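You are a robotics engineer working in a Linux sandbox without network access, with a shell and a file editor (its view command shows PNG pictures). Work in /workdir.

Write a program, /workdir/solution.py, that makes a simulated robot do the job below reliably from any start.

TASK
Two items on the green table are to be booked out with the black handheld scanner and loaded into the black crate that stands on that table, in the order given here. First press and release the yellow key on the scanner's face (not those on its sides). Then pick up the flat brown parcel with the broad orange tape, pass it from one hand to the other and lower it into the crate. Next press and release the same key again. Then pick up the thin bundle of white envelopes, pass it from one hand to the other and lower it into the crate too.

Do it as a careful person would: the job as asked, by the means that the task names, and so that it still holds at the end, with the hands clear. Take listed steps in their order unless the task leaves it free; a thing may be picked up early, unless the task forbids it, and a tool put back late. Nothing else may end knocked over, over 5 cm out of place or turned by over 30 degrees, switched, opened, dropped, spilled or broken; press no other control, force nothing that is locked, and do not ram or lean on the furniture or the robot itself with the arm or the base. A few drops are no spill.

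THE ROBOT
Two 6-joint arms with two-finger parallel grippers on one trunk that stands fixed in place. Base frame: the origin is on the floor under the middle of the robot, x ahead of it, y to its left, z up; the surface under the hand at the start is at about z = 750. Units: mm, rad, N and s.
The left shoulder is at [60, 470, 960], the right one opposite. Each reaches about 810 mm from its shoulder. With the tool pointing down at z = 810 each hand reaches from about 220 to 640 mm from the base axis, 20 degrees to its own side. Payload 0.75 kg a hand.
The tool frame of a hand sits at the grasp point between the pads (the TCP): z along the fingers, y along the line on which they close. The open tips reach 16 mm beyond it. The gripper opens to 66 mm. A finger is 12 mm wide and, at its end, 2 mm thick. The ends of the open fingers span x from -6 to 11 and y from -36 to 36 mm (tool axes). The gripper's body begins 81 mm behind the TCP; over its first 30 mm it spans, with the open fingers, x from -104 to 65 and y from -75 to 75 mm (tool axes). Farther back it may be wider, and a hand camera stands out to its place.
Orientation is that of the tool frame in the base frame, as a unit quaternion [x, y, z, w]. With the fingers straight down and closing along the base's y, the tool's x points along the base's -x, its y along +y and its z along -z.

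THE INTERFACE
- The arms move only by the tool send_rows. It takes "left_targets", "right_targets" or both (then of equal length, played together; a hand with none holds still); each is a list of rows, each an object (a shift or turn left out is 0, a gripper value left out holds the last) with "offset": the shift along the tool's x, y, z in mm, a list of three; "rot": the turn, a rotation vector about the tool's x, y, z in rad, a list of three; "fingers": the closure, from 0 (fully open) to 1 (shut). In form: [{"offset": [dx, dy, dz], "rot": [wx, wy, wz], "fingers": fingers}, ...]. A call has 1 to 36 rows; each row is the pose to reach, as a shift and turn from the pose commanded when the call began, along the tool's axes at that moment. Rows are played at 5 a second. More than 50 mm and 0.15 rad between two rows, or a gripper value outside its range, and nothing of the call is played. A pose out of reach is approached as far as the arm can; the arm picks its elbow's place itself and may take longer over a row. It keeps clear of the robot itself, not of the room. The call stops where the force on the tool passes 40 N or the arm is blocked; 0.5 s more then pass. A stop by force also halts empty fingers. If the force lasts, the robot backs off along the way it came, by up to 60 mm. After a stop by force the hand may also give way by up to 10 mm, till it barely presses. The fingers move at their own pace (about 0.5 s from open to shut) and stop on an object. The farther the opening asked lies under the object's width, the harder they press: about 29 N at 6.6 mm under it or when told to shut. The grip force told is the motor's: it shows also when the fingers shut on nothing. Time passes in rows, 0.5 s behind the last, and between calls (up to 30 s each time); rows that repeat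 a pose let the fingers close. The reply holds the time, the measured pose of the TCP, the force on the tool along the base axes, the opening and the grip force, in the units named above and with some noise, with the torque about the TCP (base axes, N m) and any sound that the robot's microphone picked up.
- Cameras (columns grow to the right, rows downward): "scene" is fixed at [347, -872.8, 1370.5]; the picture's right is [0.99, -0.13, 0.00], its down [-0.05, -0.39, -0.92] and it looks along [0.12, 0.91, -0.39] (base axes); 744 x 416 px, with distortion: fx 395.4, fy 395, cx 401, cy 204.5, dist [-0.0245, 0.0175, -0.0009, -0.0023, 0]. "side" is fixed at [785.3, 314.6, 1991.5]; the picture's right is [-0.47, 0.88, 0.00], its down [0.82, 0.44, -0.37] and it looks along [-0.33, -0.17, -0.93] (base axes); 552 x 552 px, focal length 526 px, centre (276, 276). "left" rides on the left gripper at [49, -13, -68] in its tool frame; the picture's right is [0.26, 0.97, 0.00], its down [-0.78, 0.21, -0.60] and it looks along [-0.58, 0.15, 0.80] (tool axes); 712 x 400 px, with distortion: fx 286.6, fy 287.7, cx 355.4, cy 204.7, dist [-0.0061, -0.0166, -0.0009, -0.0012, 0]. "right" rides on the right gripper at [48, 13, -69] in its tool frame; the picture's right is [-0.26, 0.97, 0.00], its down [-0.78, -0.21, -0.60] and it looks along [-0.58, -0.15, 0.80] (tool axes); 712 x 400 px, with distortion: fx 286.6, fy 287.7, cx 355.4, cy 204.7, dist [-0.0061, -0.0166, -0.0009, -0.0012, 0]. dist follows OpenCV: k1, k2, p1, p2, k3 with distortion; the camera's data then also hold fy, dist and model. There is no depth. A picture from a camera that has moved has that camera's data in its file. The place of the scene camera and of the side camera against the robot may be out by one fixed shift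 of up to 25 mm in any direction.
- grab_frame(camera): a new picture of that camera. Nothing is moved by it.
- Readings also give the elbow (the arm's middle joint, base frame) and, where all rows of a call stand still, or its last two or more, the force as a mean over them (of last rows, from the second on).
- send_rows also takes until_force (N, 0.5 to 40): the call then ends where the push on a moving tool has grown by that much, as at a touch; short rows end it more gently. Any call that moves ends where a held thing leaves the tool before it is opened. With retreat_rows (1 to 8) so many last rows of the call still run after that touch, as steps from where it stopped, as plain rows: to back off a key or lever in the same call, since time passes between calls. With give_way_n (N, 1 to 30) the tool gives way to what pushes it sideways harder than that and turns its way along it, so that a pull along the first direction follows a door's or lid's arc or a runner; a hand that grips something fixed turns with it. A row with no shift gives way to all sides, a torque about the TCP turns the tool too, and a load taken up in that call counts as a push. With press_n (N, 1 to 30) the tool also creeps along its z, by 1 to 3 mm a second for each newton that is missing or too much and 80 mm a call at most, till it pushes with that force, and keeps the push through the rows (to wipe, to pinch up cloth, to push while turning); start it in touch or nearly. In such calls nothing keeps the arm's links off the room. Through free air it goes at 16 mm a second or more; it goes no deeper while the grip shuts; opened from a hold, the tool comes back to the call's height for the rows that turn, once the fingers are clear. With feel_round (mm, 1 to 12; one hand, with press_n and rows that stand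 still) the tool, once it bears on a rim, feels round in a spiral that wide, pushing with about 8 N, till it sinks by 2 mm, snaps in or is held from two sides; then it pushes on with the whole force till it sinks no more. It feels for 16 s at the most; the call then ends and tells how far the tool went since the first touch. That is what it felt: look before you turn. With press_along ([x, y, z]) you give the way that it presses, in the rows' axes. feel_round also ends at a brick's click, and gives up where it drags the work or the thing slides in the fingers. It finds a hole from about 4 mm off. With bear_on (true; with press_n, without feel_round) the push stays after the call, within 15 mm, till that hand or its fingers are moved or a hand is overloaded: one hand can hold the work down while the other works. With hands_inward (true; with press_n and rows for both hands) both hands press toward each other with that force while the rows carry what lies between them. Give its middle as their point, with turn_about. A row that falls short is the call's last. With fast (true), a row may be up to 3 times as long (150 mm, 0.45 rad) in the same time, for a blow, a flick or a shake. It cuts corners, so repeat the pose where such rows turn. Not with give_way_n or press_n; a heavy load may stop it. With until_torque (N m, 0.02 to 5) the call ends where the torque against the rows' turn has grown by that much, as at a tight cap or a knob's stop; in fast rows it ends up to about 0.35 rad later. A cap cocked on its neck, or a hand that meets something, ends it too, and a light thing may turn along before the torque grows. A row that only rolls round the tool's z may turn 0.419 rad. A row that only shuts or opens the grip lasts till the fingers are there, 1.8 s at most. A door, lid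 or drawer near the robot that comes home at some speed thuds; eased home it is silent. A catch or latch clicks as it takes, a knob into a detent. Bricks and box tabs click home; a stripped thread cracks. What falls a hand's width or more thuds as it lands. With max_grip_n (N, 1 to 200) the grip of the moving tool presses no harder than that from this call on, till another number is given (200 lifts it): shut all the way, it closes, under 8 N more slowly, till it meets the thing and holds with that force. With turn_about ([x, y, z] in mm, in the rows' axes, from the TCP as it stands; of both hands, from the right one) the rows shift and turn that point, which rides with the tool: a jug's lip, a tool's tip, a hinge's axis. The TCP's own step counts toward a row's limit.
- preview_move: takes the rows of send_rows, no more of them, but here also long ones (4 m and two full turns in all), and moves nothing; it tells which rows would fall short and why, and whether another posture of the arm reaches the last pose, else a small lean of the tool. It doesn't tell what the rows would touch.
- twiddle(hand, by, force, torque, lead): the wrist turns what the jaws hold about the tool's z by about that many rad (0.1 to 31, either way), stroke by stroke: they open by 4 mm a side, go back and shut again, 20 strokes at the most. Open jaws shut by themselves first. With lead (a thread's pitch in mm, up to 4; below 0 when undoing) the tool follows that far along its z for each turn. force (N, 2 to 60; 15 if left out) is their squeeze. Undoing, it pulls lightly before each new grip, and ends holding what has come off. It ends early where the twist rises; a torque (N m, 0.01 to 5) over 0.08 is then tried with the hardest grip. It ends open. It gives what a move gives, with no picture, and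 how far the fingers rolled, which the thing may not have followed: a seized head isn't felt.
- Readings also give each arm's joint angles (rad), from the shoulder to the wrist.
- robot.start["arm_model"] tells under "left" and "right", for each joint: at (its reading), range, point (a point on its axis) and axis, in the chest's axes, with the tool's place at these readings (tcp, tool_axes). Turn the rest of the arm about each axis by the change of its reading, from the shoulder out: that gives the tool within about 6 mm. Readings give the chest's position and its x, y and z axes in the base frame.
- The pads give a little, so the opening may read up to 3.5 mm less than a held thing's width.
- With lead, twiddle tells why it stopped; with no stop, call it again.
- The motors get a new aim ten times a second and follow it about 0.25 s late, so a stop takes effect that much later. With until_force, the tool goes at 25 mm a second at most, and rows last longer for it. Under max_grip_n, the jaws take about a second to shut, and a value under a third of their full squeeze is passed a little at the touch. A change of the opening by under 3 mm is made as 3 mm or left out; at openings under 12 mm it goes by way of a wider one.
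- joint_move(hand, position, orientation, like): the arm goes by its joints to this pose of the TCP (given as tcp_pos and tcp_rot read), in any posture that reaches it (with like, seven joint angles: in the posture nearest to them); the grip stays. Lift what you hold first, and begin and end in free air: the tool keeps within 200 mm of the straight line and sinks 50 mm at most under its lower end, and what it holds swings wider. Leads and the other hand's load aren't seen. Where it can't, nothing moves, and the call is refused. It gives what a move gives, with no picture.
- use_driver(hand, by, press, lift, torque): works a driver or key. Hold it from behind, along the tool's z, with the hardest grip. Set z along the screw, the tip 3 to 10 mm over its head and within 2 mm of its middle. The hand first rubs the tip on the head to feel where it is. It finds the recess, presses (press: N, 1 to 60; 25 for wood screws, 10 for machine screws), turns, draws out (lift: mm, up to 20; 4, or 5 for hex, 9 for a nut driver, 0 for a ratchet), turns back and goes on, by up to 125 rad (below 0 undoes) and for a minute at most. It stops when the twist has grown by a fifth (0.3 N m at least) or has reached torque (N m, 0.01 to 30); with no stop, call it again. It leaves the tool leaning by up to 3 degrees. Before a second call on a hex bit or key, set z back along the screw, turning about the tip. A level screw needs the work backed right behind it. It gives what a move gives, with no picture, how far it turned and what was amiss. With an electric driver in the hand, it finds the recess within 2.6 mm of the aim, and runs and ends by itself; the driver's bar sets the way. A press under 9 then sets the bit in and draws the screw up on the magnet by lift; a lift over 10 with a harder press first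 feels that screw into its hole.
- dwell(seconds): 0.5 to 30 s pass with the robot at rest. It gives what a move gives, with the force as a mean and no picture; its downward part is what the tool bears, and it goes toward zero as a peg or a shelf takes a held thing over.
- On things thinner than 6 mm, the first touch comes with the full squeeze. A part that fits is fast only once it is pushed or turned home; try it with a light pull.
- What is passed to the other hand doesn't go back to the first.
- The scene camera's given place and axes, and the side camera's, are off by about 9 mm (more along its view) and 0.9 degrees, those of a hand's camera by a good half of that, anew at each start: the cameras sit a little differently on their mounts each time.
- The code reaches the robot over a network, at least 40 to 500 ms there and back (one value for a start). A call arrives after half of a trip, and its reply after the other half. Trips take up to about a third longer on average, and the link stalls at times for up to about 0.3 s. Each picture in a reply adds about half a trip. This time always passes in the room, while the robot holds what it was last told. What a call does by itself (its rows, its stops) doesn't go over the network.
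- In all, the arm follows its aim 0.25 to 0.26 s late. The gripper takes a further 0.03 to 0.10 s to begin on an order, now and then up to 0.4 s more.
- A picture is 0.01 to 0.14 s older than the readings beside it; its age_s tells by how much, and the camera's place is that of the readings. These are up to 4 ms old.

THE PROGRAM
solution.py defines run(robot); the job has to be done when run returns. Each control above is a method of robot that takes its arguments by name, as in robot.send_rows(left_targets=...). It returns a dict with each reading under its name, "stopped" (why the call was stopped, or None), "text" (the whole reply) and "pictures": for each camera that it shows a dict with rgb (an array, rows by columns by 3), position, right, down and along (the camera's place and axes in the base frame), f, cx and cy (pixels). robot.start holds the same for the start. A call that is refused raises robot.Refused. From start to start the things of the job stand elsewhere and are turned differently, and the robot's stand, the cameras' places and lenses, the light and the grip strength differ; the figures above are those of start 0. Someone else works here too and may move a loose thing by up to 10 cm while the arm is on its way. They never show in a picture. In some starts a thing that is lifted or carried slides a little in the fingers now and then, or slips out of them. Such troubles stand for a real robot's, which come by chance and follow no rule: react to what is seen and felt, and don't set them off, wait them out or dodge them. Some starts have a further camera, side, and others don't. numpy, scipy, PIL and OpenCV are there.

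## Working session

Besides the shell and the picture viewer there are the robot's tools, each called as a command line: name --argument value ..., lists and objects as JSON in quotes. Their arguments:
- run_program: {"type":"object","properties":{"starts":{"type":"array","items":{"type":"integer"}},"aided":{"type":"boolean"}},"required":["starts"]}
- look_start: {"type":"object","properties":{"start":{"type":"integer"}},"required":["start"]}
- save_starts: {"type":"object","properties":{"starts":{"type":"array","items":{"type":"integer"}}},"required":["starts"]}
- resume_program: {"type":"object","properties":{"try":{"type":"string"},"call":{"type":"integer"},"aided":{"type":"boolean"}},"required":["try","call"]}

Start 0 reads:
clock: 0.0
left_tcp_pos: [300.6, 470.1, 1157.7]
left_tcp_rot: [0.001, 1.0, -0.001, -0.004]
left_wrist_force: [0.5, -0.6, 0.9]
left_ft_torque: [-0.03, 0.05, -0.03]
left_width: 66.1
left_gripper_force: 0.1
left_joint angles: [-0.002, -0.335, 0.0, 1.585, 0.002, 1.901, -0.003]
left_elbow: [18.0, 469.9, 1263.1]
right_tcp_pos: [300.6, -470.1, 1158.5]
right_tcp_rot: [-0.002, 1.0, -0.002, -0.003]
right_wrist_force: [-1.4, 0.1, -0.5]
right_ft_torque: [-0.01, 0.03, -0.01]
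right_width: 66.1
right_gripper_force: 0.2
right_joint angles: [0.002, -0.337, 0.0, 1.583, -0.003, 1.901, -0.003]
right_elbow: [17.0, -469.9, 1263.0]
chest position: [-0.1, -0.0, 960.1]
chest axes: [[1.0, 0.0, 0.0], [0.0, 1.0, 0.0], [0.0, 0.0, 1.0]]
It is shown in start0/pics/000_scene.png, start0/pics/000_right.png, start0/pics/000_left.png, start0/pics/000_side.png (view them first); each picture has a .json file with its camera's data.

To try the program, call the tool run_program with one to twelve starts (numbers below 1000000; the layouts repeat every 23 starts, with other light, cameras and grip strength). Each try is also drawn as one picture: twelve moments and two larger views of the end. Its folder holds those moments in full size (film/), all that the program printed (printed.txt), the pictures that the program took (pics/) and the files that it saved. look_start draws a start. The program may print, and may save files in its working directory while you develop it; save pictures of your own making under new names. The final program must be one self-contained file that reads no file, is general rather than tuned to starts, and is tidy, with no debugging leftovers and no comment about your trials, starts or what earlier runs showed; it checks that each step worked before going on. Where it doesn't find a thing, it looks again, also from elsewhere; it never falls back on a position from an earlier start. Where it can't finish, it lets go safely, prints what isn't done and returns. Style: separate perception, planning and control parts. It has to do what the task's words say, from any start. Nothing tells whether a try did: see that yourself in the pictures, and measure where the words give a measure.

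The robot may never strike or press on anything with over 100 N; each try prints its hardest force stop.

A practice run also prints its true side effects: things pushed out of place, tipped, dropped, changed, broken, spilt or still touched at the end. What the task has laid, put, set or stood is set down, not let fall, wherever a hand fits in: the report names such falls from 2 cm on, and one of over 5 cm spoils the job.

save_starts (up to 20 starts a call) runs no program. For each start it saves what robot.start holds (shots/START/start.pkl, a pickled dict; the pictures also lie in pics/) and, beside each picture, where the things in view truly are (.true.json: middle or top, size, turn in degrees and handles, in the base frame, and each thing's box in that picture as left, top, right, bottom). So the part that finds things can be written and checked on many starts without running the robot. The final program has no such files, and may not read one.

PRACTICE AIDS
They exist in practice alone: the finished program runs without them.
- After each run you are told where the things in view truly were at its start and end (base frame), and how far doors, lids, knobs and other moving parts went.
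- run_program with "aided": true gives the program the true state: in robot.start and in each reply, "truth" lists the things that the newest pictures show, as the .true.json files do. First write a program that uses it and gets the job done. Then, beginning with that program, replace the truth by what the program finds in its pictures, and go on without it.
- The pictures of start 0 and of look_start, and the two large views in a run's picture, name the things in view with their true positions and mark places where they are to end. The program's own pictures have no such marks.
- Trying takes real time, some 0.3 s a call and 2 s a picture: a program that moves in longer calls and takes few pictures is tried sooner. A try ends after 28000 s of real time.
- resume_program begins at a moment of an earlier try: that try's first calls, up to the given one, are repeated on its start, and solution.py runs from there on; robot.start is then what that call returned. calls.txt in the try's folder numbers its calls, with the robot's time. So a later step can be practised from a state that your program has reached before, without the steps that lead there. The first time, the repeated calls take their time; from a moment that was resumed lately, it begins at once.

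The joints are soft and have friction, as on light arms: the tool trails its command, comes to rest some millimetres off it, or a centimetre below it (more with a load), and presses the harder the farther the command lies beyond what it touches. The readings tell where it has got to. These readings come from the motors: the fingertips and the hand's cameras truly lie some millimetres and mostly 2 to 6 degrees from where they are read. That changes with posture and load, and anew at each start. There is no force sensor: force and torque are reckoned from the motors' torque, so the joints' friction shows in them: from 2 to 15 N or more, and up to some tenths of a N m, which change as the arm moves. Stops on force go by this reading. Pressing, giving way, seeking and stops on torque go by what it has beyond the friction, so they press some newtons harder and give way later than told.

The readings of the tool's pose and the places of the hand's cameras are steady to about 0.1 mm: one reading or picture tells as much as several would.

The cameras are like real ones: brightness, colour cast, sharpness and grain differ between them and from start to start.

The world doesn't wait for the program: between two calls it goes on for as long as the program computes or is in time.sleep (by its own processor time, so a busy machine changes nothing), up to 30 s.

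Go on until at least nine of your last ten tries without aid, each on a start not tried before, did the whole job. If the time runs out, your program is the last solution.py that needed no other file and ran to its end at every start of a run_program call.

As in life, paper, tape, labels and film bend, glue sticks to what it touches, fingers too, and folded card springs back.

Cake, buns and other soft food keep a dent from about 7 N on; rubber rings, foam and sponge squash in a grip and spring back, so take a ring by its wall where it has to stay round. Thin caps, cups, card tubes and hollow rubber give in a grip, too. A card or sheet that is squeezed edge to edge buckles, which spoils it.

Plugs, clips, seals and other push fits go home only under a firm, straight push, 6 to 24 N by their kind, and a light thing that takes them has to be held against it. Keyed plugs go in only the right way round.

```bash
cd /workdir; ls -laR . | head -50; cat start0/pics/*.json; nproc; free -g; python3 -c "import cv2, numpy, scipy, sys; print(cv2.__version__, numpy.__version__, scipy.__version__, sys.version)"; pip list 2>/dev/null
```

```text
.:
total 16
drwxr-xr-x  4 agent agent 4096 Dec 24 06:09 .
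drwxr-xr-x 22 root  root  4096 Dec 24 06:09 ..
drwxr-xr-x  2 agent agent 4096 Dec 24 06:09 pics
drwxr-xr-x  3 agent agent 4096 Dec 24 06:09 start0

./pics:
total 8
drwxr-xr-x 2 agent agent 4096 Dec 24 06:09 .
drwxr-xr-x 4 agent agent 4096 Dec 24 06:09 ..

./start0:
total 12
drwxr-xr-x 3 agent agent 4096 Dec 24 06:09 .
drwxr-xr-x 4 agent agent 4096 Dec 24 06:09 ..
drwxr-xr-x 2 agent agent 4096 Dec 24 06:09 pics

./start0/pics:
total 1688
drwxr-xr-x 2 agent agent   4096 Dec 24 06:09 .
drwxr-xr-x 3 agent agent   4096 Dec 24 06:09 ..
-rw-r--r-- 1 agent agent    276 Jan  1  1970 000_left.json
-rw-r--r-- 1 agent agent 362752 Jan  1  1970 000_left.png
-rw-r--r-- 1 agent agent    276 Jan  1  1970 000_right.json
-rw-r--r-- 1 agent agent 424232 Jan  1  1970 000_right.png
-rw-r--r-- 1 agent agent    276 Jan  1  1970 000_scene.json
-rw-r--r-- 1 agent agent 425283 Jan  1  1970 000_scene.png
-rw-r--r-- 1 agent agent    196 Jan  1  1970 000_side.json
-rw-r--r-- 1 agent agent 486079 Jan  1  1970 000_side.png
{"position": [252.0, 457.7, 1226.4], "right": [-0.2548, 0.967, 0.0021], "down": [0.7812, 0.2046, 0.5897], "along": [0.5698, 0.1519, -0.8076], "f": 286.6, "cx": 355.4, "cy": 204.7, "fy": 287.7, "dist": [-0.0061, -0.0166, -0.0009, -0.0012, 0], "model": "radial", "age_s": 0.041}{"position": [253.0, -457.3, 1227.8], "right": [0.253, 0.9675, -0.003], "down": [0.7795, -0.202, 0.5929], "along": [0.573, -0.1523, -0.8052], "f": 286.6, "cx": 355.4, "cy": 204.7, "fy": 287.7, "dist": [-0.0061, -0.0166, -0.0009, -0.0012, 0], "model": "radial", "age_s": 0.045}{"position": [347.0, -872.8, 1370.5], "right": [0.992, -0.1264, 0.0], "down": [-0.0495, -0.3886, -0.9201], "along": [0.1163, 0.9127, -0.3917], "f": 395.4, "cx": 401.0, "cy": 204.5, "fy": 395.0, "dist": [-0.0245, 0.0175, -0.0009, -0.0023, 0],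 "model": "radial", "age_s": 0.069}{"position": [785.3, 314.6, 1991.5], "right": [-0.4683, 0.8836, 0.0], "down": [0.8209, 0.4351, -0.3699], "along": [-0.3269, -0.1732, -0.9291], "f": 525.8, "cx": 276.0, "cy": 276.0, "age_s": 0.106}2
               total        used        free      shared  buff/cache   available
Mem:               3           0           3           0           0           3
Swap:              0           0           0
4.12.0 2.3.5 1.16.1 3.13.15 (main, Aug  5 2026, 12:25:43) [GCC 15.3.0]
```

View /workdir/start0/pics/000_scene.png

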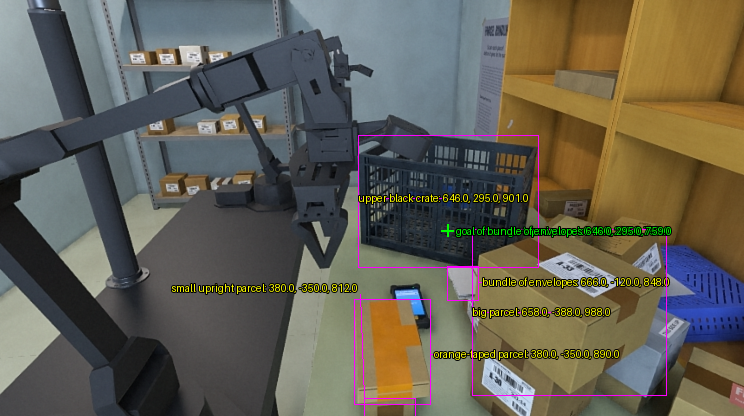

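View /workdir/start0/pics/000_side.png

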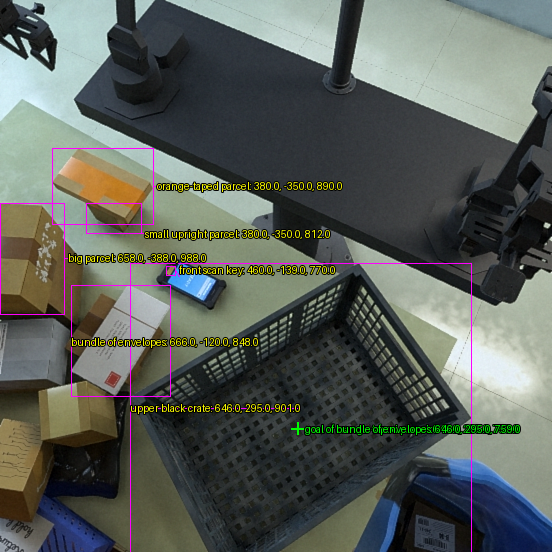

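View /workdir/start0/pics/000_left.png

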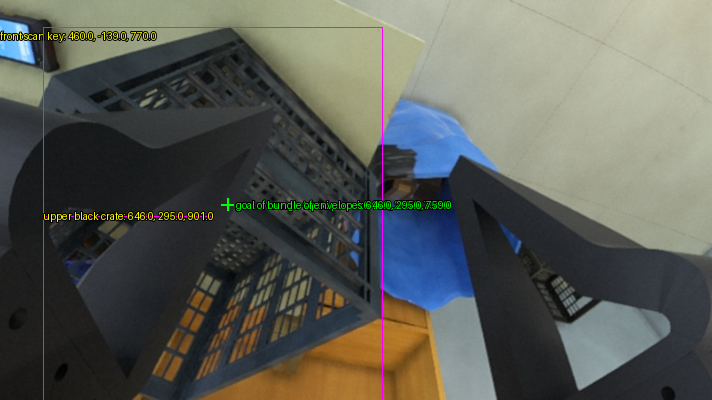

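View /workdir/start0/pics/000_right.png

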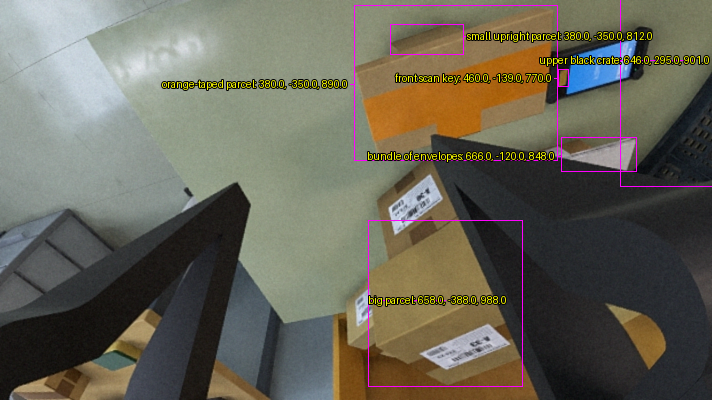

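save_starts --starts '[0,1,2,3,4,5,6,7,8,9,10,11,12,13,14,15,16,17,18,19]'

```text
shots/0: start.pkl, pics/000_scene.true.json, pics/000_right.true.json, pics/000_left.true.json, pics/000_side.true.json
shots/1: start.pkl, pics/000_scene.true.json, pics/000_right.true.json, pics/000_left.true.json, pics/000_side.true.json
shots/2: start.pkl, pics/000_scene.true.json, pics/000_right.true.json, pics/000_left.true.json, pics/000_side.true.json
shots/3: start.pkl, pics/000_scene.true.json, pics/000_right.true.json, pics/000_left.true.json, pics/000_side.true.json
shots/4: start.pkl, pics/000_scene.true.json, pics/000_right.true.json, pics/000_left.true.json, pics/000_side.true.json
shots/5: start.pkl, pics/000_scene.true.json, pics/000_right.true.json, pics/000_left.true.json, pics/000_side.true.json
shots/6: start.pkl, pics/000_scene.true.json, pics/000_right.true.json, pics/000_left.true.json, pics/000_side.true.json
shots/7: start.pkl, pics/000_scene.true.json, pics/000_right.true.json, pics/000_left.true.json, pics/000_side.true.json
shots/8: start.pkl, pics/000_scene.true.json, pics/000_right.true.json, pics/000_left.true.json, pics/000_side.true.json
shots/9: start.pkl, pics/000_scene.true.json, pics/000_right.true.json, pics/000_left.true.json, pics/000_side.true.json
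shots/10: start.pkl, pics/000_scene.true.json, pics/000_right.true.json, pics/000_left.true.json, pics/000_side.true.json
shots/11: start.pkl, pics/000_scene.true.json, pics/000_right.true.json, pics/000_left.true.json, pics/000_side.true.json
shots/12: start.pkl, pics/000_scene.true.json, pics/000_right.true.json, pics/000_left.true.json, pics/000_side.true.json
shots/13: start.pkl, pics/000_scene.true.json, pics/000_right.true.json, pics/000_left.true.json, pics/000_side.true.json
shots/14: start.pkl, pics/000_scene.true.json, pics/000_right.true.json, pics/000_left.true.json, pics/000_side.true.json
shots/15: start.pkl, pics/000_scene.true.json, pics/000_right.true.json, pics/000_left.true.json, pics/000_side.true.json
shots/16: start.pkl, pics/000_scene.true.json, pics/000_right.true.json, pics/000_left.true.json, pics/000_side.true.json
shots/17: start.pkl, pics/000_scene.true.json, pics/000_right.true.json, pics/000_left.true.json, pics/000_side.true.json
shots/18: start.pkl, pics/000_scene.true.json, pics/000_right.true.json, pics/000_left.true.json, pics/000_side.true.json
shots/19: start.pkl, pics/000_scene.true.json, pics/000_right.true.json, pics/000_left.true.json, pics/000_side.true.json
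```

save_starts --starts '[20,21,22,23,24,25,26,27,28,29,30,31,32,33,34,35,36,37,38,39]'

```text
shots/20: start.pkl, pics/000_scene.true.json, pics/000_right.true.json, pics/000_left.true.json, pics/000_side.true.json
shots/21: start.pkl, pics/000_scene.true.json, pics/000_right.true.json, pics/000_left.true.json, pics/000_side.true.json
shots/22: start.pkl, pics/000_scene.true.json, pics/000_right.true.json, pics/000_left.true.json, pics/000_side.true.json
shots/23: start.pkl, pics/000_scene.true.json, pics/000_right.true.json, pics/000_left.true.json, pics/000_side.true.json
shots/24: start.pkl, pics/000_scene.true.json, pics/000_right.true.json, pics/000_left.true.json, pics/000_side.true.json
shots/25: start.pkl, pics/000_scene.true.json, pics/000_right.true.json, pics/000_left.true.json, pics/000_side.true.json
shots/26: start.pkl, pics/000_scene.true.json, pics/000_right.true.json, pics/000_left.true.json, pics/000_side.true.json
shots/27: start.pkl, pics/000_scene.true.json, pics/000_right.true.json, pics/000_left.true.json, pics/000_side.true.json
shots/28: start.pkl, pics/000_scene.true.json, pics/000_right.true.json, pics/000_left.true.json, pics/000_side.true.json
shots/29: start.pkl, pics/000_scene.true.json, pics/000_right.true.json, pics/000_left.true.json, pics/000_side.true.json
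shots/30: start.pkl, pics/000_scene.true.json, pics/000_right.true.json, pics/000_left.true.json, pics/000_side.true.json
shots/31: start.pkl, pics/000_scene.true.json, pics/000_right.true.json, pics/000_left.true.json, pics/000_side.true.json
shots/32: start.pkl, pics/000_scene.true.json, pics/000_right.true.json, pics/000_left.true.json, pics/000_side.true.json
shots/33: start.pkl, pics/000_scene.true.json, pics/000_right.true.json, pics/000_left.true.json, pics/000_side.true.json
shots/34: start.pkl, pics/000_scene.true.json, pics/000_right.true.json, pics/000_left.true.json, pics/000_side.true.json
shots/35: start.pkl, pics/000_scene.true.json, pics/000_right.true.json, pics/000_left.true.json, pics/000_side.true.json
shots/36: start.pkl, pics/000_scene.true.json, pics/000_right.true.json, pics/000_left.true.json, pics/000_side.true.json
shots/37: start.pkl, pics/000_scene.true.json, pics/000_right.true.json, pics/000_left.true.json, pics/000_side.true.json
shots/38: start.pkl, pics/000_scene.true.json, pics/000_right.true.json, pics/000_left.true.json, pics/000_side.true.json
shots/39: start.pkl, pics/000_scene.true.json, pics/000_right.true.json, pics/000_left.true.json, pics/000_side.true.json
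```

```bash
cd /workdir; ls -la shots/0 shots/0/pics; for c in scene side left right; do echo $c; cat shots/0/pics/000_$c.true.json; echo; done; python3 -c "
import pickle
s=pickle.load(open('shots/0/start.pkl','rb'))
for k,v in s.items():
    if k=='pictures':
        for c,p in v.items():
            print(c,{kk:(vv if kk!='rgb' else vv.shape) for kk,vv in p.items()})
    else: print(k,repr(v))
"
```

```text
shots/0:
total 3488
drwxr-xr-x  3 agent agent    4096 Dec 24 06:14 .
drwxr-xr-x 42 agent agent    4096 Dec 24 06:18 ..
drwxr-xr-x  2 agent agent    4096 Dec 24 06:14 pics
-rw-r--r--  1 agent agent 3556808 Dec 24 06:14 start.pkl

shots/0/pics:
total 1764
drwxr-xr-x 2 agent agent   4096 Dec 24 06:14 .
drwxr-xr-x 3 agent agent   4096 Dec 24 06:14 ..
-rw-r--r-- 1 agent agent    276 Jan  1  1970 000_left.json
-rw-r--r-- 1 agent agent 382079 Jan  1  1970 000_left.png
-rw-r--r-- 1 agent agent   1013 Jan  1  1970 000_left.true.json
-rw-r--r-- 1 agent agent    276 Jan  1  1970 000_right.json
-rw-r--r-- 1 agent agent 443711 Jan  1  1970 000_right.png
-rw-r--r-- 1 agent agent   1127 Jan  1  1970 000_right.true.json
-rw-r--r-- 1 agent agent    276 Jan  1  1970 000_scene.json
-rw-r--r-- 1 agent agent 435657 Jan  1  1970 000_scene.png
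-rw-r--r-- 1 agent agent   1104 Jan  1  1970 000_scene.true.json
-rw-r--r-- 1 agent agent    196 Jan  1  1970 000_side.json
-rw-r--r-- 1 agent agent 492527 Jan  1  1970 000_side.png
-rw-r--r-- 1 agent agent   1127 Jan  1  1970 000_side.true.json
scene
{"time_s": 0.0, "things": [{"name": "front scan key", "centre": [460.0, -139.0, 770.0], "handles": [[460.0, -139.0, 771.0]], "moves": "slides", "axis": [0.0, 0.0, -1.0], "now": -0.0, "shut_open": [0.0, 1.0]}, {"name": "orange-taped parcel", "centre": [380.0, -350.0, 890.0], "size": [204.0, 108.0, 31.0], "yaw": -90.0, "tilt": 0, "foot_top_z": [875.0, 906.0], "box": [354, 299, 430, 404]}, {"name": "upper black crate", "centre": [646.0, 295.0, 901.0], "size": [482.0, 338.0, 302.0], "yaw": -31.0, "tilt": 0, "foot_top_z": [750.0, 1052.0], "box": [358, 135, 538, 267]}, {"name": "bundle of envelopes", "centre": [666.0, -120.0, 848.0], "size": [224.0, 114.0, 14.0], "yaw": 0.0, "tilt": 0, "foot_top_z": [841.0, 855.0], "box": [447, 266, 478, 300]}, {"name": "small upright parcel", "centre": [380.0, -350.0, 812.0], "size": [85.0, 85.0, 125.0], "yaw": -90.0, "tilt": 0, "foot_top_z": [750.0, 875.0], "box": [364, 398, 415, 426]}, {"name": "big parcel", "centre": [658.0, -388.0, 988.0], "size": [200.0, 190.0, 120.0], "yaw": -66.0, "tilt": 0, "foot_top_z": [928.0, 1048.0], "box": [472, 229, 666, 395]}]}
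side
{"time_s": 0.0, "things": [{"name": "front scan key", "centre": [460.0, -139.0, 770.0], "handles": [[460.0, -139.0, 771.0]], "moves": "slides", "axis": [0.0, 0.0, -1.0], "now": -0.0, "shut_open": [0.0, 1.0], "box": [166, 266, 175, 275]}, {"name": "orange-taped parcel", "centre": [380.0, -350.0, 890.0], "size": [204.0, 108.0, 31.0], "yaw": -90.0, "tilt": 0, "foot_top_z": [875.0, 906.0], "box": [52, 148, 153, 224]}, {"name": "upper black crate", "centre": [646.0, 295.0, 901.0], "size": [482.0, 338.0, 302.0], "yaw": -31.0, "tilt": 0, "foot_top_z": [750.0, 1052.0], "box": [130, 263, 471, 552]}, {"name": "bundle of envelopes", "centre": [666.0, -120.0, 848.0], "size": [224.0, 114.0, 14.0], "yaw": 0.0, "tilt": 0, "foot_top_z": [841.0, 855.0], "box": [71, 285, 170, 396]}, {"name": "small upright parcel", "centre": [380.0, -350.0, 812.0], "size": [85.0, 85.0, 125.0], "yaw": -90.0, "tilt": 0, "foot_top_z": [750.0, 875.0], "box": [86, 203, 141, 233]}, {"name": "big parcel", "centre": [658.0, -388.0, 988.0], "size": [200.0, 190.0, 120.0], "yaw": -66.0, "tilt": 0, "foot_top_z": [928.0, 1048.0], "box": [0, 203, 64, 314]}]}
left
{"time_s": 0.0, "things": [{"name": "front scan key", "centre": [460.0, -139.0, 770.0], "handles": [[460.0, -139.0, 771.0]], "moves": "slides", "axis": [0.0, 0.0, -1.0], "now": -0.0, "shut_open": [0.0, 1.0], "box": [-26, 24, -14, 44]}, {"name": "orange-taped parcel", "centre": [380.0, -350.0, 890.0], "size": [204.0, 108.0, 31.0], "yaw": -90.0, "tilt": 0, "foot_top_z": [875.0, 906.0]}, {"name": "upper black crate", "centre": [646.0, 295.0, 901.0], "size": [482.0, 338.0, 302.0], "yaw": -31.0, "tilt": 0, "foot_top_z": [750.0, 1052.0], "box": [43, 27, 382, 410]}, {"name": "bundle of envelopes", "centre": [666.0, -120.0, 848.0], "size": [224.0, 114.0, 14.0], "yaw":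 0.0, "tilt": 0, "foot_top_z": [841.0, 855.0]}, {"name": "small upright parcel", "centre": [380.0, -350.0, 812.0], "size": [85.0, 85.0, 125.0], "yaw": -90.0, "tilt": 0, "foot_top_z": [750.0, 875.0]}, {"name": "big parcel", "centre": [658.0, -388.0, 988.0], "size": [200.0, 190.0, 120.0], "yaw": -66.0, "tilt": 0, "foot_top_z": [928.0, 1048.0]}]}
right
{"time_s": 0.0, "things": [{"name": "front scan key", "centre": [460.0, -139.0, 770.0], "handles": [[460.0, -139.0, 771.0]], "moves": "slides", "axis": [0.0, 0.0, -1.0], "now": -0.0, "shut_open": [0.0, 1.0], "box": [558, 69, 568, 86]}, {"name": "orange-taped parcel", "centre": [380.0, -350.0, 890.0], "size": [204.0, 108.0, 31.0], "yaw": -90.0, "tilt": 0, "foot_top_z": [875.0, 906.0], "box": [354, 5, 557, 160]}, {"name": "upper black crate", "centre": [646.0, 295.0, 901.0], "size": [482.0, 338.0, 302.0], "yaw": -31.0, "tilt": 0, "foot_top_z": [750.0, 1052.0], "box": [620, -44, 767, 186]}, {"name": "bundle of envelopes", "centre": [666.0, -120.0, 848.0], "size": [224.0, 114.0, 14.0], "yaw": 0.0, "tilt": 0, "foot_top_z": [841.0, 855.0], "box": [561, 137, 636, 171]}, {"name": "small upright parcel", "centre": [380.0, -350.0, 812.0], "size": [85.0, 85.0, 125.0], "yaw": -90.0, "tilt": 0, "foot_top_z": [750.0, 875.0], "box": [390, 24, 463, 54]}, {"name": "big parcel", "centre": [658.0, -388.0, 988.0], "size": [200.0, 190.0, 120.0], "yaw": -66.0, "tilt": 0, "foot_top_z": [928.0, 1048.0], "box": [368, 220, 522, 386]}]}
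stopped None
text 'clock: 0.0\nleft_tcp_pos: [300.6, 470.1, 1157.7]\nleft_tcp_rot: [0.001, 1.0, -0.001, -0.004]\nleft_wrist_force: [0.5, -0.6, 0.9]\nleft_ft_torque: [-0.03, 0.05, -0.03]\nleft_width: 66.1\nleft_gripper_force: 0.1\nleft_joint angles: [-0.002, -0.335, 0.0, 1.585, 0.002, 1.901, -0.003]\nleft_elbow: [18.0, 469.9, 1263.1]\nright_tcp_pos: [300.6, -470.1, 1158.5]\nright_tcp_rot: [-0.002, 1.0, -0.002, -0.003]\nright_wrist_force: [-1.4, 0.1, -0.5]\nright_ft_torque: [-0.01, 0.03, -0.01]\nright_width: 66.1\nright_gripper_force: 0.2\nright_joint angles: [0.002, -0.337, 0.0, 1.583, -0.003, 1.901, -0.003]\nright_elbow: [17.0, -469.9, 1263.0]\nchest position: [-0.1, -0.0, 960.1]\nchest axes: [[1.0, 0.0, 0.0], [0.0, 1.0, 0.0], [0.0, 0.0, 1.0]]'
clock 0.0
left_tcp_pos [300.6, 470.1, 1157.7]
left_tcp_rot [0.001, 1.0, -0.001, -0.004]
left_wrist_force [0.5, -0.6, 0.9]
left_ft_torque [-0.03, 0.05, -0.03]
left_width 66.1
left_gripper_force 0.1
left_joint angles [-0.002, -0.335, 0.0, 1.585, 0.002, 1.901, -0.003]
left_elbow [18.0, 469.9, 1263.1]
right_tcp_pos [300.6, -470.1, 1158.5]
right_tcp_rot [-0.002, 1.0, -0.002, -0.003]
right_wrist_force [-1.4, 0.1, -0.5]
right_ft_torque [-0.01, 0.03, -0.01]
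right_width 66.1
right_gripper_force 0.2
right_joint angles [0.002, -0.337, 0.0, 1.583, -0.003, 1.901, -0.003]
right_elbow [17.0, -469.9, 1263.0]
chest position [-0.1, -0.0, 960.1]
chest axes [[1.0, 0.0, 0.0], [0.0, 1.0, 0.0], [0.0, 0.0, 1.0]]
scene {'position': array([ 347. , -872.8, 1370.5]), 'right': array([ 0.992 , -0.1264,  0.    ]), 'down': array([-0.0495, -0.3886, -0.9201]), 'along': array([ 0.1163,  0.9127, -0.3917]), 'f': 395.4, 'cx': 401.0, 'cy': 204.5, 'fy': 395.0, 'dist': array([-0.0245,  0.0175, -0.0009, -0.0023,  0.    ]), 'model': 'radial', 'age_s': 0.069, 'rgb': (416, 744, 3)}
right {'position': array([ 253. , -457.3, 1227.8]), 'right': array([ 0.253 ,  0.9675, -0.003 ]), 'down': array([ 0.7795, -0.202 ,  0.5929]), 'along': array([ 0.573 , -0.1523, -0.8052]), 'f': 286.6, 'cx': 355.4, 'cy': 204.7, 'fy': 287.7, 'dist': array([-0.0061, -0.0166, -0.0009, -0.0012,  0.    ]), 'model': 'radial', 'age_s': 0.045, 'rgb': (400, 712, 3)}
left {'position': array([ 252. ,  457.7, 1226.4]), 'right': array([-0.2548,  0.967 ,  0.0021]), 'down': array([0.7812, 0.2046, 0.5897]), 'along': array([ 0.5698,  0.1519, -0.8076]), 'f': 286.6, 'cx': 355.4, 'cy': 204.7, 'fy': 287.7, 'dist': array([-0.0061, -0.0166, -0.0009, -0.0012,  0.    ]), 'model': 'radial', 'age_s': 0.041, 'rgb': (400, 712, 3)}
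side {'position': array([ 785.3,  314.6, 1991.5]), 'right': array([-0.4683,  0.8836,  0.    ]), 'down': array([ 0.8209,  0.4351, -0.3699]), 'along': array([-0.3269, -0.1732, -0.9291]), 'f': 525.8, 'cx': 276.0, 'cy': 276.0, 'age_s': 0.106, 'rgb': (552, 552, 3)}
arm_model {'left': {'at': [-0.00157, -0.33475, 0.0, 1.58511, 0.00122, 1.90084, -0.00367], 'range': [[-3.05433, 3.05433], [-1.81514, 1.22173], [0.0, 0.0], [0.03491, 3.10669], [-3.05433, 3.05433], [-1.8326, 2.19911], [-3.05433, 3.05433]], 'point': [[60.0, 470.0, -48.0], [60.0, 470.0, 0.0], [60.0, 470.0, 0.0], [17.7, 469.9, 302.9], [207.5, 470.2, 365.9], [302.4, 470.4, 397.4], [301.4, 470.3, 292.6]], 'axis': [[0.0, 0.0, -1.0], [-0.0016, 1.0, 0.0], [0.0, 0.0, 0.0], [-0.0016, 1.0, 0.0], [-0.9491, -0.0015, -0.3149], [-0.0012, 1.0, -0.0011], [0.0097, 0.0011, 1.0]], 'slides': [False, False, False, False, False, False, False], 'tcp': [300.6, 470.2, 197.7], 'tool_axes': [[-1.0, 0.0016, 0.0089], [0.0016, 1.0, -0.0012], [-0.0089, -0.0011, -1.0]]}, 'right': {'at': [0.0014, -0.33615, 0.0, 1.58336, -0.00297, 1.90049, -0.00314], 'range': [[-3.05433, 3.05433], [-1.81514, 1.22173], [0.0, 0.0], [0.03491, 3.10669], [-3.05433, 3.05433], [-1.8326, 2.19911], [-3.05433, 3.05433]], 'point': [[60.0, -470.0, -48.1], [60.0, -470.0, 0.0], [60.0, -470.0, 0.0], [17.3, -470.1, 302.9], [206.9, -469.8, 366.4], [301.7, -469.7, 398.2], [301.0, -470.0, 293.5]], 'axis': [[0.0, 0.0, 1.0], [-0.0014, 1.0, 0.0], [0.0, 0.0, 0.0], [-0.0014, 1.0, 0.0], [0.9481, 0.0013, 0.318], [-0.0004, 1.0, -0.0028], [-0.0062, -0.0028, -1.0]], 'slides': [False, False, False, False, False, False, False], 'tcp': [300.5, -470.2, 198.5], 'tool_axes': [[-1.0, -0.0028, 0.0054], [-0.0028, 1.0, -0.0028], [-0.0054, -0.0028, -1.0]]}}
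```

```bash
cd /workdir; python3 -c "
import pickle,json,glob
for i in range(40):
    th={}
    for f in glob.glob(f'shots/{i}/pics/*.true.json'):
        for t in json.load(open(f))['things']: th[t['name']]=t
    s=pickle.load(open(f'shots/{i}/start.pkl','rb'))
    print(i, list(s['pictures']), s['left_tcp_pos'], s['right_tcp_pos'], s['chest position'])
    for n,t in th.items():
        print('   ',n,t['centre'],t.get('size'),t.get('yaw'),t.get('tilt'),t.get('foot_top_z'))
" > /tmp/all.txt; head -175 /tmp/all.txt
```

```text
0 ['scene', 'right', 'left', 'side'] [300.6, 470.1, 1157.7] [300.6, -470.1, 1158.5] [-0.1, -0.0, 960.1]
    front scan key [460.0, -139.0, 770.0] None None None None
    orange-taped parcel [380.0, -350.0, 890.0] [204.0, 108.0, 31.0] -90.0 0 [875.0, 906.0]
    upper black crate [646.0, 295.0, 901.0] [482.0, 338.0, 302.0] -31.0 0 [750.0, 1052.0]
    bundle of envelopes [666.0, -120.0, 848.0] [224.0, 114.0, 14.0] 0.0 0 [841.0, 855.0]
    small upright parcel [380.0, -350.0, 812.0] [85.0, 85.0, 125.0] -90.0 0 [750.0, 875.0]
    big parcel [658.0, -388.0, 988.0] [200.0, 190.0, 120.0] -66.0 0 [928.0, 1048.0]
1 ['scene', 'right', 'left', 'side'] [300.0, 469.6, 1158.0] [300.2, -470.1, 1158.1] [-0.1, -0.1, 959.9]
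    front scan key [410.0, -89.0, 770.0] None None None None
    orange-taped parcel [330.0, -300.0, 890.0] [204.0, 108.0, 31.0] -90.0 0 [875.0, 906.0]
    upper black crate [573.0, 378.0, 901.0] [482.0, 338.0, 302.0] -95.0 0 [750.0, 1052.0]
    bundle of envelopes [616.0, -70.0, 848.0] [224.0, 114.0, 14.0] 0.0 0 [841.0, 855.0]
    big parcel [608.0, -338.0, 988.0] [200.0, 190.0, 120.0] -66.0 0 [928.0, 1048.0]
    small upright parcel [330.0, -300.0, 812.0] [85.0, 85.0, 125.0] -90.0 0 [750.0, 875.0]
2 ['scene', 'right', 'left', 'side'] [300.8, 470.3, 1158.0] [300.2, -470.4, 1158.4] [-0.0, -0.0, 960.0]
    front scan key [460.0, -189.0, 770.0] None None None None
    orange-taped parcel [380.0, -400.0, 890.0] [204.0, 108.0, 31.0] -90.0 0 [875.0, 906.0]
    upper black crate [520.0, 222.0, 901.0] [482.0, 338.0, 302.0] 18.0 0 [750.0, 1052.0]
    bundle of envelopes [666.0, -170.0, 848.0] [224.0, 114.0, 14.0] 0.0 0 [841.0, 855.0]
    small upright parcel [380.0, -400.0, 812.0] [85.0, 85.0, 125.0] -90.0 0 [750.0, 875.0]
    big parcel [658.0, -438.0, 988.0] [200.0, 190.0, 120.0] -66.0 0 [928.0, 1048.0]
3 ['scene', 'right', 'left', 'side'] [300.5, 469.9, 1158.2] [300.2, -469.8, 1158.3] [-0.1, -0.0, 960.1]
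    front scan key [460.0, -189.0, 770.0] None None None None
    orange-taped parcel [380.0, -400.0, 890.0] [204.0, 108.0, 31.0] -90.0 0 [875.0, 906.0]
    upper black crate [657.0, 271.0, 901.0] [482.0, 338.0, 302.0] 149.0 0 [750.0, 1052.0]
    bundle of envelopes [666.0, -170.0, 848.0] [224.0, 114.0, 14.0] 0.0 0 [841.0, 855.0]
    small upright parcel [380.0, -400.0, 812.0] [85.0, 85.0, 125.0] -90.0 0 [750.0, 875.0]
    big parcel [658.0, -438.0, 988.0] [200.0, 190.0, 120.0] -66.0 0 [928.0, 1048.0]
4 ['scene', 'right', 'left', 'side'] [300.1, 469.8, 1158.0] [300.4, -469.8, 1158.1] [0.1, -0.0, 960.0]
    front scan key [410.0, -189.0, 770.0] None None None None
    orange-taped parcel [330.0, -400.0, 890.0] [204.0, 108.0, 31.0] -90.0 0 [875.0, 906.0]
    upper black crate [592.0, 268.0, 901.0] [482.0, 338.0, 302.0] -16.0 0 [750.0, 1052.0]
    bundle of envelopes [616.0, -170.0, 848.0] [224.0, 114.0, 14.0] 0.0 0 [841.0, 855.0]
    big parcel [608.0, -438.0, 988.0] [200.0, 190.0, 120.0] -66.0 0 [928.0, 1048.0]
    small upright parcel [330.0, -400.0, 812.0] [85.0, 85.0, 125.0] -90.0 0 [750.0, 875.0]
    square parcel [596.0, -424.0, 839.0] [150.0, 168.0, 178.0] -60.0 0 [750.0, 928.0]
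5 ['scene', 'right', 'left', 'side'] [300.1, 470.4, 1158.5] [300.7, -470.6, 1158.3] [-0.0, -0.1, 959.8]
    front scan key [410.0, -189.0, 770.0] None None None None
    orange-taped parcel [330.0, -400.0, 890.0] [204.0, 108.0, 31.0] -90.0 0 [875.0, 906.0]
    upper black crate [631.0, 147.0, 901.0] [482.0, 338.0, 302.0] 0.0 0 [750.0, 1052.0]
    bundle of envelopes [616.0, -170.0, 848.0] [224.0, 114.0, 14.0] 0.0 0 [841.0, 855.0]
    big parcel [608.0, -438.0, 988.0] [200.0, 190.0, 120.0] -66.0 0 [928.0, 1048.0]
    small upright parcel [330.0, -400.0, 812.0] [85.0, 85.0, 125.0] -90.0 0 [750.0, 875.0]
    square parcel [596.0, -424.0, 839.0] [150.0, 168.0, 178.0] -60.0 0 [750.0, 928.0]
6 ['scene', 'right', 'left', 'side'] [300.7, 470.2, 1157.6] [300.4, -470.4, 1158.0] [-0.1, -0.1, 960.0]
    front scan key [460.0, -139.0, 770.0] None None None None
    orange-taped parcel [380.0, -350.0, 890.0] [204.0, 108.0, 31.0] -90.0 0 [875.0, 906.0]
    upper black crate [489.0, 271.0, 901.0] [482.0, 338.0, 302.0] 13.0 0 [750.0, 1052.0]
    bundle of envelopes [666.0, -120.0, 848.0] [224.0, 114.0, 14.0] 0.0 0 [841.0, 855.0]
    small upright parcel [380.0, -350.0, 812.0] [85.0, 85.0, 125.0] -90.0 0 [750.0, 875.0]
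    big parcel [658.0, -388.0, 988.0] [200.0, 190.0, 120.0] -66.0 0 [928.0, 1048.0]
7 ['scene', 'right', 'left', 'side'] [300.6, 471.0, 1157.6] [300.7, -470.0, 1158.5] [0.2, -0.1, 960.0]
    front scan key [410.0, -189.0, 770.0] None None None None
    orange-taped parcel [330.0, -400.0, 890.0] [204.0, 108.0, 31.0] -90.0 0 [875.0, 906.0]
    upper black crate [504.0, 282.0, 901.0] [482.0, 338.0, 302.0] 7.0 0 [750.0, 1052.0]
    bundle of envelopes [616.0, -170.0, 848.0] [224.0, 114.0, 14.0] 0.0 0 [841.0, 855.0]
    big parcel [608.0, -438.0, 988.0] [200.0, 190.0, 120.0] -66.0 0 [928.0, 1048.0]
    small upright parcel [330.0, -400.0, 812.0] [85.0, 85.0, 125.0] -90.0 0 [750.0, 875.0]
    square parcel [596.0, -424.0, 839.0] [150.0, 168.0, 178.0] -60.0 0 [750.0, 928.0]
8 ['scene', 'right', 'left', 'side'] [300.4, 469.6, 1158.2] [300.6, -470.7, 1157.7] [-0.0, -0.1, 960.1]
    front scan key [410.0, -139.0, 770.0] None None None None
    orange-taped parcel [330.0, -350.0, 890.0] [204.0, 108.0, 31.0] -90.0 0 [875.0, 906.0]
    upper black crate [578.0, 312.0, 901.0] [482.0, 338.0, 302.0] -90.0 0 [750.0, 1052.0]
    bundle of envelopes [616.0, -120.0, 848.0] [224.0, 114.0, 14.0] 0.0 0 [841.0, 855.0]
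    big parcel [608.0, -388.0, 988.0] [200.0, 190.0, 120.0] -66.0 0 [928.0, 1048.0]
    small upright parcel [330.0, -350.0, 812.0] [85.0, 85.0, 125.0] -90.0 0 [750.0, 875.0]
    square parcel [596.0, -374.0, 839.0] [150.0, 168.0, 178.0] -60.0 0 [750.0, 928.0]
9 ['scene', 'right', 'left', 'side'] [300.2, 469.4, 1157.9] [300.6, -469.8, 1158.1] [0.1, 0.0, 960.1]
    front scan key [460.0, -139.0, 770.0] None None None None
    orange-taped parcel [380.0, -350.0, 890.0] [204.0, 108.0, 31.0] -90.0 0 [875.0, 906.0]
    upper black crate [559.0, 306.0, 901.0] [482.0, 338.0, 302.0] 1.0 0 [750.0, 1052.0]
    bundle of envelopes [666.0, -120.0, 848.0] [224.0, 114.0, 14.0] 0.0 0 [841.0, 855.0]
    small upright parcel [380.0, -350.0, 812.0] [85.0, 85.0, 125.0] -90.0 0 [750.0, 875.0]
    big parcel [658.0, -388.0, 988.0] [200.0, 190.0, 120.0] -66.0 0 [928.0, 1048.0]
10 ['scene', 'right', 'left', 'side'] [300.4, 469.6, 1157.8] [300.3, -470.2, 1158.0] [0.0, 0.1, 960.1]
    front scan key [460.0, -189.0, 770.0] None None None None
    orange-taped parcel [380.0, -400.0, 890.0] [204.0, 108.0, 31.0] -90.0 0 [875.0, 906.0]
    upper black crate [589.0, 272.0, 901.0] [482.0, 338.0, 302.0] 171.0 0 [750.0, 1052.0]
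    bundle of envelopes [666.0, -170.0, 848.0] [224.0, 114.0, 14.0] 0.0 0 [841.0, 855.0]
    small upright parcel [380.0, -400.0, 812.0] [85.0, 85.0, 125.0] -90.0 0 [750.0, 875.0]
    big parcel [658.0, -438.0, 988.0] [200.0, 190.0, 120.0] -66.0 0 [928.0, 1048.0]
11 ['scene', 'right', 'left', 'side'] [300.6, 470.5, 1158.1] [300.0, -469.6, 1158.2] [-0.1, -0.0, 960.0]
    front scan key [460.0, -189.0, 770.0] None None None None
    orange-taped parcel [380.0, -400.0, 890.0] [204.0, 108.0, 31.0] -90.0 0 [875.0, 906.0]
    upper black crate [655.0, 256.0, 901.0] [482.0, 338.0, 302.0] -28.0 0 [750.0, 1052.0]
    bundle of envelopes [666.0, -170.0, 848.0] [224.0, 114.0, 14.0] 0.0 0 [841.0, 855.0]
    small upright parcel [380.0, -400.0, 812.0] [85.0, 85.0, 125.0] -90.0 0 [750.0, 875.0]
    big parcel [658.0, -438.0, 988.0] [200.0, 190.0, 120.0] -66.0 0 [928.0, 1048.0]
12 ['scene', 'right', 'left', 'side'] [300.6, 469.8, 1158.3] [300.5, -469.6, 1158.1] [0.0, -0.1, 960.0]
    front scan key [410.0, -189.0, 770.0] None None None None
    orange-taped parcel [330.0, -400.0, 890.0] [204.0, 108.0, 31.0] -90.0 0 [875.0, 906.0]
    upper black crate [525.0, 228.0, 901.0] [482.0, 338.0, 302.0] -162.0 0 [750.0, 1052.0]
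    bundle of envelopes [616.0, -170.0, 848.0] [224.0, 114.0, 14.0] 0.0 0 [841.0, 855.0]
    big parcel [608.0, -438.0, 988.0] [200.0, 190.0, 120.0] -66.0 0 [928.0, 1048.0]
    small upright parcel [330.0, -400.0, 812.0] [85.0, 85.0, 125.0] -90.0 0 [750.0, 875.0]
    square parcel [596.0, -424.0, 839.0] [150.0, 168.0, 178.0] -60.0 0 [750.0, 928.0]
13 ['scene', 'right', 'left', 'side'] [300.1, 470.3, 1158.4] [300.4, -469.7, 1158.3] [-0.0, -0.0, 960.0]
    front scan key [460.0, -139.0, 770.0] None None None None
    orange-taped parcel [380.0, -350.0, 890.0] [204.0, 108.0, 31.0] -90.0 0 [875.0, 906.0]
    upper black crate [677.0, 257.0, 901.0] [482.0, 338.0, 302.0] -168.0 0 [750.0, 1052.0]
    bundle of envelopes [666.0, -120.0, 848.0] [224.0, 114.0, 14.0] 0.0 0 [841.0, 855.0]
    small upright parcel [380.0, -350.0, 812.0] [85.0, 85.0, 125.0] -90.0 0 [750.0, 875.0]
    big parcel [658.0, -388.0, 988.0] [200.0, 190.0, 120.0] -66.0 0 [928.0, 1048.0]
14 ['scene', 'right', 'left', 'side'] [300.2, 471.2, 1157.9] [300.6, -470.2, 1158.3] [-0.1, -0.2, 960.0]
    front scan key [460.0, -139.0, 770.0] None None None None
    orange-taped parcel [380.0, -350.0, 890.0] [204.0, 108.0, 31.0] -90.0 0 [875.0, 906.0]
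    upper black crate [489.0, 225.0, 901.0] [482.0, 338.0, 302.0] 176.0 0 [750.0, 1052.0]
    bundle of envelopes [666.0, -120.0, 848.0] [224.0, 114.0, 14.0] 0.0 0 [841.0, 855.0]
    small upright parcel [380.0, -350.0, 812.0] [85.0, 85.0, 125.0] -90.0 0 [750.0, 875.0]
    big parcel [658.0, -388.0, 988.0] [200.0, 190.0, 120.0] -66.0 0 [928.0, 1048.0]
15 ['scene', 'right', 'left', 'side'] [300.7, 469.6, 1158.1] [300.4, -469.9, 1158.5] [-0.1, -0.1, 959.9]
    front scan key [410.0, -89.0, 770.0] None None None None
    orange-taped parcel [330.0, -300.0, 890.0] [204.0, 108.0, 31.0] -90.0 0 [875.0, 906.0]
    upper black crate [601.0, 360.0, 901.0] [482.0, 338.0, 302.0] 158.0 0 [750.0, 1052.0]
    bundle of envelopes [616.0, -70.0, 848.0] [224.0, 114.0, 14.0] 0.0 0 [841.0, 855.0]
    big parcel [608.0, -338.0, 988.0] [200.0, 190.0, 120.0] -66.0 0 [928.0, 1048.0]
    small upright parcel [330.0, -300.0, 812.0] [85.0, 85.0, 125.0] -90.0 0 [750.0, 875.0]
16 ['scene', 'right', 'left', 'side'] [300.4, 469.7, 1157.9] [300.5, -470.2, 1157.8] [0.0, -0.0, 960.1]
    front scan key [460.0, -139.0, 770.0] None None None None
    orange-taped parcel [380.0, -350.0, 890.0] [204.0, 108.0, 31.0] -90.0 0 [875.0, 906.0]
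    upper black crate [635.0, 310.0, 901.0] [482.0, 338.0, 302.0] 107.0 0 [750.0, 1052.0]
    bundle of envelopes [666.0, -120.0, 848.0] [224.0, 114.0, 14.0] 0.0 0 [841.0, 855.0]
    small upright parcel [380.0, -350.0, 812.0] [85.0, 85.0, 125.0] -90.0 0 [750.0, 875.0]
    big parcel [658.0, -388.0, 988.0] [200.0, 190.0, 120.0] -66.0 0 [928.0, 1048.0]
17 ['scene', 'right', 'left', 'side'] [300.5, 470.4, 1157.9] [300.3, -470.4, 1158.5] [0.1, -0.2, 960.0]
    front scan key [460.0, -189.0, 770.0] None None None None
    orange-taped parcel [380.0, -400.0, 890.0] [204.0, 108.0, 31.0] -90.0 0 [875.0, 906.0]
    upper black crate [521.0, 275.0, 901.0] [482.0, 338.0, 302.0] -178.0 0 [750.0, 1052.0]
    bundle of envelopes [666.0, -170.0, 848.0] [224.0, 114.0, 14.0] 0.0 0 [841.0, 855.0]
    small upright parcel [380.0, -400.0, 812.0] [85.0, 85.0, 125.0] -90.0 0 [750.0, 875.0]
    big parcel [658.0, -438.0, 988.0] [200.0, 190.0, 120.0] -66.0 0 [928.0, 1048.0]
18 ['scene', 'right', 'left', 'side'] [300.4, 470.4, 1157.4] [300.3, -469.7, 1158.4] [-0.0, -0.1, 960.0]
    front scan key [460.0, -139.0, 770.0] None None None None
    orange-taped parcel [380.0, -350.0, 890.0] [204.0, 108.0, 31.0] -90.0 0 [875.0, 906.0]
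    upper black crate [552.0, 323.0, 901.0] [482.0, 338.0, 302.0] -103.0 0 [750.0, 1052.0]
    bundle of envelopes [666.0, -120.0, 848.0] [224.0, 114.0, 14.0] 0.0 0 [841.0, 855.0]
    small upright parcel [380.0, -350.0, 812.0] [85.0, 85.0, 125.0] -90.0 0 [750.0, 875.0]
    big parcel [658.0, -388.0, 988.0] [200.0, 190.0, 120.0] -66.0 0 [928.0, 1048.0]
19 ['scene', 'right', 'left', 'side'] [300.0, 470.2, 1158.0] [300.0, -469.6, 1157.8] [0.1, -0.0, 959.9]
    front scan key [460.0, -189.0, 770.0] None None None None
    orange-taped parcel [380.0, -400.0, 890.0] [204.0, 108.0, 31.0] -90.0 0 [875.0, 906.0]
    upper black crate [608.0, 316.0, 901.0] [482.0, 338.0, 302.0] -169.0 0 [750.0, 1052.0]
    bundle of envelopes [666.0, -170.0, 848.0] [224.0, 114.0, 14.0] 0.0 0 [841.0, 855.0]
    small upright parcel [380.0, -400.0, 812.0] [85.0, 85.0, 125.0] -90.0 0 [750.0, 875.0]
    big parcel [658.0, -438.0, 988.0] [200.0, 190.0, 120.0] -66.0 0 [928.0, 1048.0]
20 ['scene', 'right', 'left', 'side'] [300.3, 470.3, 1158.3] [300.3, -470.5, 1158.3] [0.1, -0.1, 960.0]
    front scan key [460.0, -189.0, 770.0] None None None None
    orange-taped parcel [380.0, -400.0, 890.0] [204.0, 108.0, 31.0] -90.0 0 [875.0, 906.0]
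    upper black crate [500.0, 176.0, 901.0] [482.0, 338.0, 302.0] -3.0 0 [750.0, 1052.0]
    bundle of envelopes [666.0, -170.0, 848.0] [224.0, 114.0, 14.0] 0.0 0 [841.0, 855.0]
    small upright parcel [380.0, -400.0, 812.0] [85.0, 85.0, 125.0] -90.0 0 [750.0, 875.0]
    big parcel [658.0, -438.0, 988.0] [200.0, 190.0, 120.0] -66.0 0 [928.0, 1048.0]
21 ['scene', 'right', 'left', 'side'] [301.0, 469.7, 1158.0] [300.7, -469.8, 1158.4] [0.0, 0.0, 960.1]
    front scan key [460.0, -139.0, 770.0] None None None None
    orange-taped parcel [380.0, -350.0, 890.0] [204.0, 108.0, 31.0] -90.0 0 [875.0, 906.0]
    upper black crate [606.0, 356.0, 901.0] [482.0, 338.0, 302.0] 173.0 0 [750.0, 1052.0]
    bundle of envelopes [666.0, -120.0, 848.0] [224.0, 114.0, 14.0] 0.0 0 [841.0, 855.0]
    small upright parcel [380.0, -350.0, 812.0] [85.0, 85.0, 125.0] -90.0 0 [750.0, 875.0]
    big parcel [658.0, -388.0, 988.0] [200.0, 190.0, 120.0] -66.0 0 [928.0, 1048.0]
22 ['scene', 'right', 'left', 'side'] [300.5, 470.4, 1158.1] [300.2, -470.3, 1158.5] [0.1, 0.0, 959.9]
    front scan key [460.0, -139.0, 770.0] None None None None
    orange-taped parcel [380.0, -350.0, 890.0] [204.0, 108.0, 31.0] -90.0 0 [875.0, 906.0]
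    upper black crate [622.0, 318.0, 901.0] [482.0, 338.0, 302.0] 111.0 0 [750.0, 1052.0]
    bundle of envelopes [666.0, -120.0, 848.0] [224.0, 114.0, 14.0] 0.0 0 [841.0, 855.0]
    small upright parcel [380.0, -350.0, 812.0] [85.0, 85.0, 125.0] -90.0 0 [750.0, 875.0]
    big parcel [658.0, -388.0, 988.0] [200.0, 190.0, 120.0] -66.0 0 [928.0, 1048.0]
23 ['scene', 'right', 'left', 'side'] [300.5, 470.2, 1157.8] [300.6, -470.1, 1158.5] [-0.0, 0.1, 959.9]
    front scan key [460.0, -139.0, 770.0] None None None None
    orange-taped parcel [380.0, -350.0, 890.0] [204.0, 108.0, 31.0] -90.0 0 [875.0, 906.0]
    upper black crate [646.0, 295.0, 901.0] [482.0, 338.0, 302.0] -31.0 0 [750.0, 1052.0]
    bundle of envelopes [666.0, -120.0, 848.0] [224.0, 114.0, 14.0] 0.0 0 [841.0, 855.0]
    small upright parcel [380.0, -350.0, 812.0] [85.0, 85.0, 125.0] -90.0 0 [750.0, 875.0]
    big parcel [658.0, -388.0, 988.0] [200.0, 190.0, 120.0] -66.0 0 [928.0, 1048.0]
24 ['scene', 'right', 'left', 'side'] [300.1, 469.7, 1158.0] [300.3, -470.1, 1158.3] [-0.1, 0.1, 959.9]
    front scan key [410.0, -89.0, 770.0] None None None None
```

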